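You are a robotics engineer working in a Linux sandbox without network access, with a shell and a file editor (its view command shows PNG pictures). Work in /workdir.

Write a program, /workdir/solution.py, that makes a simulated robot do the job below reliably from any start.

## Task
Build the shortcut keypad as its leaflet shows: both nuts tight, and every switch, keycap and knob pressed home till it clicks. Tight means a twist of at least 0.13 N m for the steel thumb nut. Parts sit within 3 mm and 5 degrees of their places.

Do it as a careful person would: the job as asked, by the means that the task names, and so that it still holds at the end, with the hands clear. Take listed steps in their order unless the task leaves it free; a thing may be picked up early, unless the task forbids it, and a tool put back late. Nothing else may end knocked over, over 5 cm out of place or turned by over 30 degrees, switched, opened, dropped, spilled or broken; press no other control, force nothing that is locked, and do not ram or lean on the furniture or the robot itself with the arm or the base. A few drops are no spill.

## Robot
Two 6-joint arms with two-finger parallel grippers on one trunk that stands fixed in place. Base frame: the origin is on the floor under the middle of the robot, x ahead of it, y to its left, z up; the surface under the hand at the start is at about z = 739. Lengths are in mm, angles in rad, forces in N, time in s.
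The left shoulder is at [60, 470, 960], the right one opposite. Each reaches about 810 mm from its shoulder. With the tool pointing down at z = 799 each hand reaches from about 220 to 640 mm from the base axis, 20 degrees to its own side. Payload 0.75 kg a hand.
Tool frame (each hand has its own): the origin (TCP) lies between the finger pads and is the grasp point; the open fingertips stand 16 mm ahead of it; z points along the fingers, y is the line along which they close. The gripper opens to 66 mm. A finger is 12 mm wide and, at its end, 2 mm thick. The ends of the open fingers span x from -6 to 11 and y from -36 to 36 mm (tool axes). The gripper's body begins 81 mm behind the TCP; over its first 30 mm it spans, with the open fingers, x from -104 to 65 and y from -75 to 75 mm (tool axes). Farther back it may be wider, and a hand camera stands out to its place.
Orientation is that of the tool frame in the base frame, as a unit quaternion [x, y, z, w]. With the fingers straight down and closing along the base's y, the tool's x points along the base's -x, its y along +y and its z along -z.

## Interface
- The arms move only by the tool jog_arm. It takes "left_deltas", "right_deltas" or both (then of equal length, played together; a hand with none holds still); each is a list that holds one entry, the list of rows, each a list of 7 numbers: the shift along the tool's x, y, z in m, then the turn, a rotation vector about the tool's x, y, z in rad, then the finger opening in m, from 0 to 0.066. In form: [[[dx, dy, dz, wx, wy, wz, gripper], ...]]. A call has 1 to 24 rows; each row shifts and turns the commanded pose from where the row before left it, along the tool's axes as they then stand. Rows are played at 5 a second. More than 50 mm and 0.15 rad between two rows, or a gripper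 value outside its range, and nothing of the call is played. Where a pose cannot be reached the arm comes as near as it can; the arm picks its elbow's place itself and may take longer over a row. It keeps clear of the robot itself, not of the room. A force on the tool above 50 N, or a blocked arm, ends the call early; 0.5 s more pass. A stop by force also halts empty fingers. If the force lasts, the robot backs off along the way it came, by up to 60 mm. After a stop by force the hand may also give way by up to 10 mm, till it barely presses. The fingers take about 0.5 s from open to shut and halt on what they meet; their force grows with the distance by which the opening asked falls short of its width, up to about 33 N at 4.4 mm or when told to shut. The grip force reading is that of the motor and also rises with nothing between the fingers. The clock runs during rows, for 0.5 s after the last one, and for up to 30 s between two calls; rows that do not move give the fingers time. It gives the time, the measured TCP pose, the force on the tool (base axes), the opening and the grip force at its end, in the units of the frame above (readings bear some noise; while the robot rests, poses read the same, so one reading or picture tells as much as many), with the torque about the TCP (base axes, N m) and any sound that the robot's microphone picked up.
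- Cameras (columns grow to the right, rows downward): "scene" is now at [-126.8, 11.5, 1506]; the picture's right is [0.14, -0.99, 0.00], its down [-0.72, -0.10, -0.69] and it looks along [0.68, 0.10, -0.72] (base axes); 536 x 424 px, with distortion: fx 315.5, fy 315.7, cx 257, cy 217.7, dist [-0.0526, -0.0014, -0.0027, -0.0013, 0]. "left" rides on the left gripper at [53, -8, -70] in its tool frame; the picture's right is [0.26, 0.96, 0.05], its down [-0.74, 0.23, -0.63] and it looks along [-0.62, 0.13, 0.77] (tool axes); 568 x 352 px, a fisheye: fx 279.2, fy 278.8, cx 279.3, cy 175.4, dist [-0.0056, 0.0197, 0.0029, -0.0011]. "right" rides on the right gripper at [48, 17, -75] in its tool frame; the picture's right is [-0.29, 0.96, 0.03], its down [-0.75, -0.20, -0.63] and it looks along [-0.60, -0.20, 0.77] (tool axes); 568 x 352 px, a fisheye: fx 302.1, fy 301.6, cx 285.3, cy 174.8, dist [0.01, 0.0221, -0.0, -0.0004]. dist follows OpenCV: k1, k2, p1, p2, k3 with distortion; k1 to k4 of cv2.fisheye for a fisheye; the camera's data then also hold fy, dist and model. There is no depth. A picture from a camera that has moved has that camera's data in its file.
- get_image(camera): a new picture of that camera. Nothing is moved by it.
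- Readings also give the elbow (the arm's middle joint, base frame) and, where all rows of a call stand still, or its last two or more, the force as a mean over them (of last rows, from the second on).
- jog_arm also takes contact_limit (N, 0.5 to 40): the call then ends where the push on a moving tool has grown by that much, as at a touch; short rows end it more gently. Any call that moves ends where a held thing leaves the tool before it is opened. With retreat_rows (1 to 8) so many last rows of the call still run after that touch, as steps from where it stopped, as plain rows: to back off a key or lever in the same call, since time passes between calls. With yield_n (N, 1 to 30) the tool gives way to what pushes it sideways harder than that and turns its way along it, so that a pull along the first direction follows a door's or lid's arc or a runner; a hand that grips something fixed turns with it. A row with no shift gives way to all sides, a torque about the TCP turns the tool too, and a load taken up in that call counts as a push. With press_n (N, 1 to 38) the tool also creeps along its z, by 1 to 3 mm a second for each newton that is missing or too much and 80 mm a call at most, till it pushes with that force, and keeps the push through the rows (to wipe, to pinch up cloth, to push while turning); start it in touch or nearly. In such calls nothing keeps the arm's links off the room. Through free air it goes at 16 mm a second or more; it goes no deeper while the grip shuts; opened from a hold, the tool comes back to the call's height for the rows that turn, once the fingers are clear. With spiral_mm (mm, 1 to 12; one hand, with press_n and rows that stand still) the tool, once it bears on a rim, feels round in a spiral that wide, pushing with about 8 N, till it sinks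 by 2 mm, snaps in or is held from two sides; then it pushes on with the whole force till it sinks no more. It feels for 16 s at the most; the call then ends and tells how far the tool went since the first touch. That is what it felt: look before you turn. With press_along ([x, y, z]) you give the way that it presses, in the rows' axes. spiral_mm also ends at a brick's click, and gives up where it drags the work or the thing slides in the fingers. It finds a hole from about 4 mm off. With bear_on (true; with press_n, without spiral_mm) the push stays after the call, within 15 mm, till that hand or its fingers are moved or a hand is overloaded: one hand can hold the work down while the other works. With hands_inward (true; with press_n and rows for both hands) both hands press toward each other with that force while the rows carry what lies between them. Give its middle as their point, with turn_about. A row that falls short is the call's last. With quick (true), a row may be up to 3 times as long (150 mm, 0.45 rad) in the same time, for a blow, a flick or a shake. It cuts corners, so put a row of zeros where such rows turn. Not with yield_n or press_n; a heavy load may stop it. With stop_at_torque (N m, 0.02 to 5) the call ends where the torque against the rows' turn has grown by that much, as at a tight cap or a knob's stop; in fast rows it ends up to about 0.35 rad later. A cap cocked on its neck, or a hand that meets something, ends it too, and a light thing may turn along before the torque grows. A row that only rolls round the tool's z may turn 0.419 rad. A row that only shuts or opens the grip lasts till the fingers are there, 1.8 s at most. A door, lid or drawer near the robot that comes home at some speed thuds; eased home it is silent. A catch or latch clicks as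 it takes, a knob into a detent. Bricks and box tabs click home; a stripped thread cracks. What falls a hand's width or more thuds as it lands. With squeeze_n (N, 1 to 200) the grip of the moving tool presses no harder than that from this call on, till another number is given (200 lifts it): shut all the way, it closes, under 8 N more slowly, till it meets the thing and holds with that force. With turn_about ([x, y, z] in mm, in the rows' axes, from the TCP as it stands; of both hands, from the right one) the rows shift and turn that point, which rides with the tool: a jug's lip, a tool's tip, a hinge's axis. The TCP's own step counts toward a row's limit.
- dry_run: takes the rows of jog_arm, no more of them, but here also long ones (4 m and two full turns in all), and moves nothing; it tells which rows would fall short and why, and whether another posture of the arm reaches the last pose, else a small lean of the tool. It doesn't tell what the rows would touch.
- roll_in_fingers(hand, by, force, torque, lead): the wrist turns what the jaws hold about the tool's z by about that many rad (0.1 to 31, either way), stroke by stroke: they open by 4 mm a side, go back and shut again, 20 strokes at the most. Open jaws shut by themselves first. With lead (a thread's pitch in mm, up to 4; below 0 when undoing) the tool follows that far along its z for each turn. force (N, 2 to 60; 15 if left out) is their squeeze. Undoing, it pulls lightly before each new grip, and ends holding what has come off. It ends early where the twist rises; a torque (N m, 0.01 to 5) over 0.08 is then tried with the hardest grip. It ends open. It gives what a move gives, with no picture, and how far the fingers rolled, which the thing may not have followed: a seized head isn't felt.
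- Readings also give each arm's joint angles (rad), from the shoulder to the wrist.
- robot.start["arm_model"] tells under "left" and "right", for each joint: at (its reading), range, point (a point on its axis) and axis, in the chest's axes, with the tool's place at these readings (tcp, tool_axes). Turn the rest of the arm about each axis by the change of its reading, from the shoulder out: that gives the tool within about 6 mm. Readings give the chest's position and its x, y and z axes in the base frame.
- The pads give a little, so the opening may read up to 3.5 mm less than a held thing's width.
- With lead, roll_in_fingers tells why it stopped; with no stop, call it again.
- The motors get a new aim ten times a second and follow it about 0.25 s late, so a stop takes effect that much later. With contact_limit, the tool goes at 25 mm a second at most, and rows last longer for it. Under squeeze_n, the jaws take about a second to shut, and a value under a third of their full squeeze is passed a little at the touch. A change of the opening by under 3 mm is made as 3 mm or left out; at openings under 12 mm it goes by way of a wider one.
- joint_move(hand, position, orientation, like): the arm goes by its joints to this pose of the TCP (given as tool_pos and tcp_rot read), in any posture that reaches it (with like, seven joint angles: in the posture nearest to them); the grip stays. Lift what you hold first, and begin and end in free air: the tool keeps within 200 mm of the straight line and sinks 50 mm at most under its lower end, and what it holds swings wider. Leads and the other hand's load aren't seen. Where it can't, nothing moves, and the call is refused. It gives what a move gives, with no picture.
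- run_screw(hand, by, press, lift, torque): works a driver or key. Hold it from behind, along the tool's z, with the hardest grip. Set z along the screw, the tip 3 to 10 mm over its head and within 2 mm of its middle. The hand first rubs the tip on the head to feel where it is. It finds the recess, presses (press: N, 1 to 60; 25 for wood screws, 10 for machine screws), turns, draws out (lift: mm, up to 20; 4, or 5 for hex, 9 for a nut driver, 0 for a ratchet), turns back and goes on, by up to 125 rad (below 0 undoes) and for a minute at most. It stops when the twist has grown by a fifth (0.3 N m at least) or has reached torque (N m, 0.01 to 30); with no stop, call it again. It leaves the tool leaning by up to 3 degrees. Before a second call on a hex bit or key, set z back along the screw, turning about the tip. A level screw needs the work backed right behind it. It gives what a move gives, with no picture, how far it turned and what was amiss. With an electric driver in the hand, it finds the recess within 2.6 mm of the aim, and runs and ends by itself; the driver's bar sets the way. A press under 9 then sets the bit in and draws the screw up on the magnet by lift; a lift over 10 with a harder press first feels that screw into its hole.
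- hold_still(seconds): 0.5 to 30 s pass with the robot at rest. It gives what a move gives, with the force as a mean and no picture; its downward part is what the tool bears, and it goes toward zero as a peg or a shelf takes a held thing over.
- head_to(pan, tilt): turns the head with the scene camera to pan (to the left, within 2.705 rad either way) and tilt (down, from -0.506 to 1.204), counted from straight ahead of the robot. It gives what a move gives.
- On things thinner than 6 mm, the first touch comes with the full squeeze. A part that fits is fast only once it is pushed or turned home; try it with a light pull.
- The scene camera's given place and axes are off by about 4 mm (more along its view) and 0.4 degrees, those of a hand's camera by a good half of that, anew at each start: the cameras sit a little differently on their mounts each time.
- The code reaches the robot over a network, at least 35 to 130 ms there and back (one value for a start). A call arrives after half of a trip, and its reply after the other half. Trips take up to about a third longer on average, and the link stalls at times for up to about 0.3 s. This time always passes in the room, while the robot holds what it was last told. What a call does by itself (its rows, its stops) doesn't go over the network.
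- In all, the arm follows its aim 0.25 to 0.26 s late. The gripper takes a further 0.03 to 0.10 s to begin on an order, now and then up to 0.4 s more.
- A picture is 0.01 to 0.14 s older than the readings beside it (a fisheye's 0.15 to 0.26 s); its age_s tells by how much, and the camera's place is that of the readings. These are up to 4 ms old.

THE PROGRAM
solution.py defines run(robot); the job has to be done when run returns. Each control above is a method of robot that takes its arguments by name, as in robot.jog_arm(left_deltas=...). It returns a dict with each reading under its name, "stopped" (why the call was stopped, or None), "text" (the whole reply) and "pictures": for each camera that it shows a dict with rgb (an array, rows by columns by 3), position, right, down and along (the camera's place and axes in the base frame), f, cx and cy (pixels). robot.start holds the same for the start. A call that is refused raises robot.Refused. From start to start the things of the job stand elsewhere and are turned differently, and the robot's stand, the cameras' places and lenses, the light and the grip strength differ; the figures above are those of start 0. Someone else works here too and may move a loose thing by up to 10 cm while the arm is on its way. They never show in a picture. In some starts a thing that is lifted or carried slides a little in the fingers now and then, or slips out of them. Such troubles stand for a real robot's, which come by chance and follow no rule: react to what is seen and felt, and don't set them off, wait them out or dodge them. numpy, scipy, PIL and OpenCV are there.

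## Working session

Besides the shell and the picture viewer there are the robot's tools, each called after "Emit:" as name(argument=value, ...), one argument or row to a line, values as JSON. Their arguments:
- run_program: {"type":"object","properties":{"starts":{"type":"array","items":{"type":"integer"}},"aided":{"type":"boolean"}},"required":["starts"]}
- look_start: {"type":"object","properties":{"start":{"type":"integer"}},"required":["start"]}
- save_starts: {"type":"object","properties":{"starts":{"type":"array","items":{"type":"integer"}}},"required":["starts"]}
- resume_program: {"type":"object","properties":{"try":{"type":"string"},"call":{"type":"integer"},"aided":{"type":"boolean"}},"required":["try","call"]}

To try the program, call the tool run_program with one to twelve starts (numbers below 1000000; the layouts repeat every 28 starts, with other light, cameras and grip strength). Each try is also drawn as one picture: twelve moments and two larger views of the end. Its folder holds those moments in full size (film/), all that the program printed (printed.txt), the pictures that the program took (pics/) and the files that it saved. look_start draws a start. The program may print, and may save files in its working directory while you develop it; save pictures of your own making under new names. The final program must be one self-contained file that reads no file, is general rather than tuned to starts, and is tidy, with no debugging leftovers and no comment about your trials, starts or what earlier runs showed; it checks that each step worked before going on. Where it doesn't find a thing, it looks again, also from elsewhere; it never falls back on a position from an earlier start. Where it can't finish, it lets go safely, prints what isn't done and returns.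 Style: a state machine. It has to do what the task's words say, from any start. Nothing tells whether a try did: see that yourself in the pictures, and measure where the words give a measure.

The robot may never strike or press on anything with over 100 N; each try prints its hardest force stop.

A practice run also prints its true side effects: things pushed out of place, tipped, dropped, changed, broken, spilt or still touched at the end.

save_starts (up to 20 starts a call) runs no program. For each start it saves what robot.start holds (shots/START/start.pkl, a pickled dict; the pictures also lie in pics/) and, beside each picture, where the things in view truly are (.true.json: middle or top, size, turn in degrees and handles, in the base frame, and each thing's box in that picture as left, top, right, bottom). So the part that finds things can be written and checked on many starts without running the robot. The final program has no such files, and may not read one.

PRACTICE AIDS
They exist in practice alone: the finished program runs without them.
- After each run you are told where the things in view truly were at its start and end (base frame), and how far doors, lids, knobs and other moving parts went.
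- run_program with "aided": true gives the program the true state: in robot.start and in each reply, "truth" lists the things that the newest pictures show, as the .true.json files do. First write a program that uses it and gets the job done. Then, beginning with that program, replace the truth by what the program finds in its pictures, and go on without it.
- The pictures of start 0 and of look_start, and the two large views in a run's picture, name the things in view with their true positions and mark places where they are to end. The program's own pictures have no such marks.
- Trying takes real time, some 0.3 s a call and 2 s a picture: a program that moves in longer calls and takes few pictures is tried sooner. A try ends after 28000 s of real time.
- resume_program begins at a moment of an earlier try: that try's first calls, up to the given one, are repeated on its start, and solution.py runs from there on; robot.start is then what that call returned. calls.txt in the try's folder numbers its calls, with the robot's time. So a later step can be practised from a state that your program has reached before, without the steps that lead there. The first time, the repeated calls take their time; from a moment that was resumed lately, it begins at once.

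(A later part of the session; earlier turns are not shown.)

```bash
cd /workdir && md5sum solution.py tmp/solution_070_final.py && wc solution.py && python3 -m py_compile solution.py && echo compiled; grep -nE "open\(|np\.load|pickle|imread|imwrite|\.save\(|truth" solution.py | head; ls; ls -d */ | head -20
```

```text
91c55dc5713957bf2f2ce400b8d025aa  solution.py
91c55dc5713957bf2f2ce400b8d025aa  tmp/solution_070_final.py
  2405  14771 125972 solution.py
compiled
1564:        spots = [spot for spot in spots if self.is_open(spot)]
1590:    def is_open(self, spot):
__pycache__
dev
pics
runs
shots
solution.py
src
src_old
start0
tmp
__pycache__/
dev/
pics/
runs/
shots/
src/
src_old/
start0/
tmp/
```

```bash
cd /workdir && grep -niE "#.*\b(start [0-9]+|trial|earlier run|debug|todo|fixme)\b" solution.py | head; ls -dt */*/ 2>/dev/null | head -20
```

```text
runs/070_start211/
runs/070_start212/
runs/070_start217/
runs/070_start214/
runs/070_start218/
runs/070_start221/
runs/070_start210/
runs/070_start215/
runs/070_start216/
runs/070_start213/
runs/070_start219/
runs/070_start220/
runs/067_start180/
runs/067_start142/
runs/067_start139/
runs/067_start138/
runs/067_start136/
runs/067_start129/
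runs/067_start122/
runs/067_start120/
```

```bash
cd /workdir/runs && ls 070_start210; for d in 070_start2*; do echo "== $d"; cat $d/printed.txt | cut -c1-220 | tail -25; done
```

```text
calls.txt
film
film.png
pics
printed.txt
solution.py
== 070_start210
switch plate: it does not go onto the studs
thumb nut 2: the keypad is not where it was
thumb nut 2: the right arm was stopped: stopped in row 1 (right hand): the held thing left the tool; the commanded pose is now the measured one
knob 2: the keypad is not where it was
== 070_start211
switch 2: it does not sit at its place
switch 2: it does not sink into its seat
== 070_start212
thumb nut 1: the left arm was stopped: stopped in row 1 (right hand): the force on the tool passed its limit at 50 N (the readings are from after the stop); the commanded pose is now the measured one
thumb nut 2: the right arm was stopped: stopped in row 1 (right hand): the held thing left the tool; the commanded pose is now the measured one
switch 7: it is no longer there
== 070_start213
switch 1: it is no longer there
== 070_start214
circuit board: the left arm was stopped: stopped in row 10 (right hand): the held thing left the tool; the commanded pose is now the measured one
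circuit board: the left arm was stopped: stopped in row 14 (right hand): the held thing left the tool; the commanded pose is now the measured one
thumb nut 2: the fingers have come off it
== 070_start215
switch 2: it is no longer there
== 070_start216
circuit board: it is no longer there
circuit board: the hand does not get down to it
circuit board: it does not go onto the studs
thumb nut 1: the left arm was stopped: stopped in row 1 (left hand): the held thing left the tool; the commanded pose is now the measured one
thumb nut 2: the right arm was stopped: stopped in row 1 (right hand): the held thing left the tool; the commanded pose is now the measured one
== 070_start217
switch 1: it is no longer there
== 070_start218
== 070_start219
switch 1: it does not sit at its place
== 070_start220
== 070_start221
```

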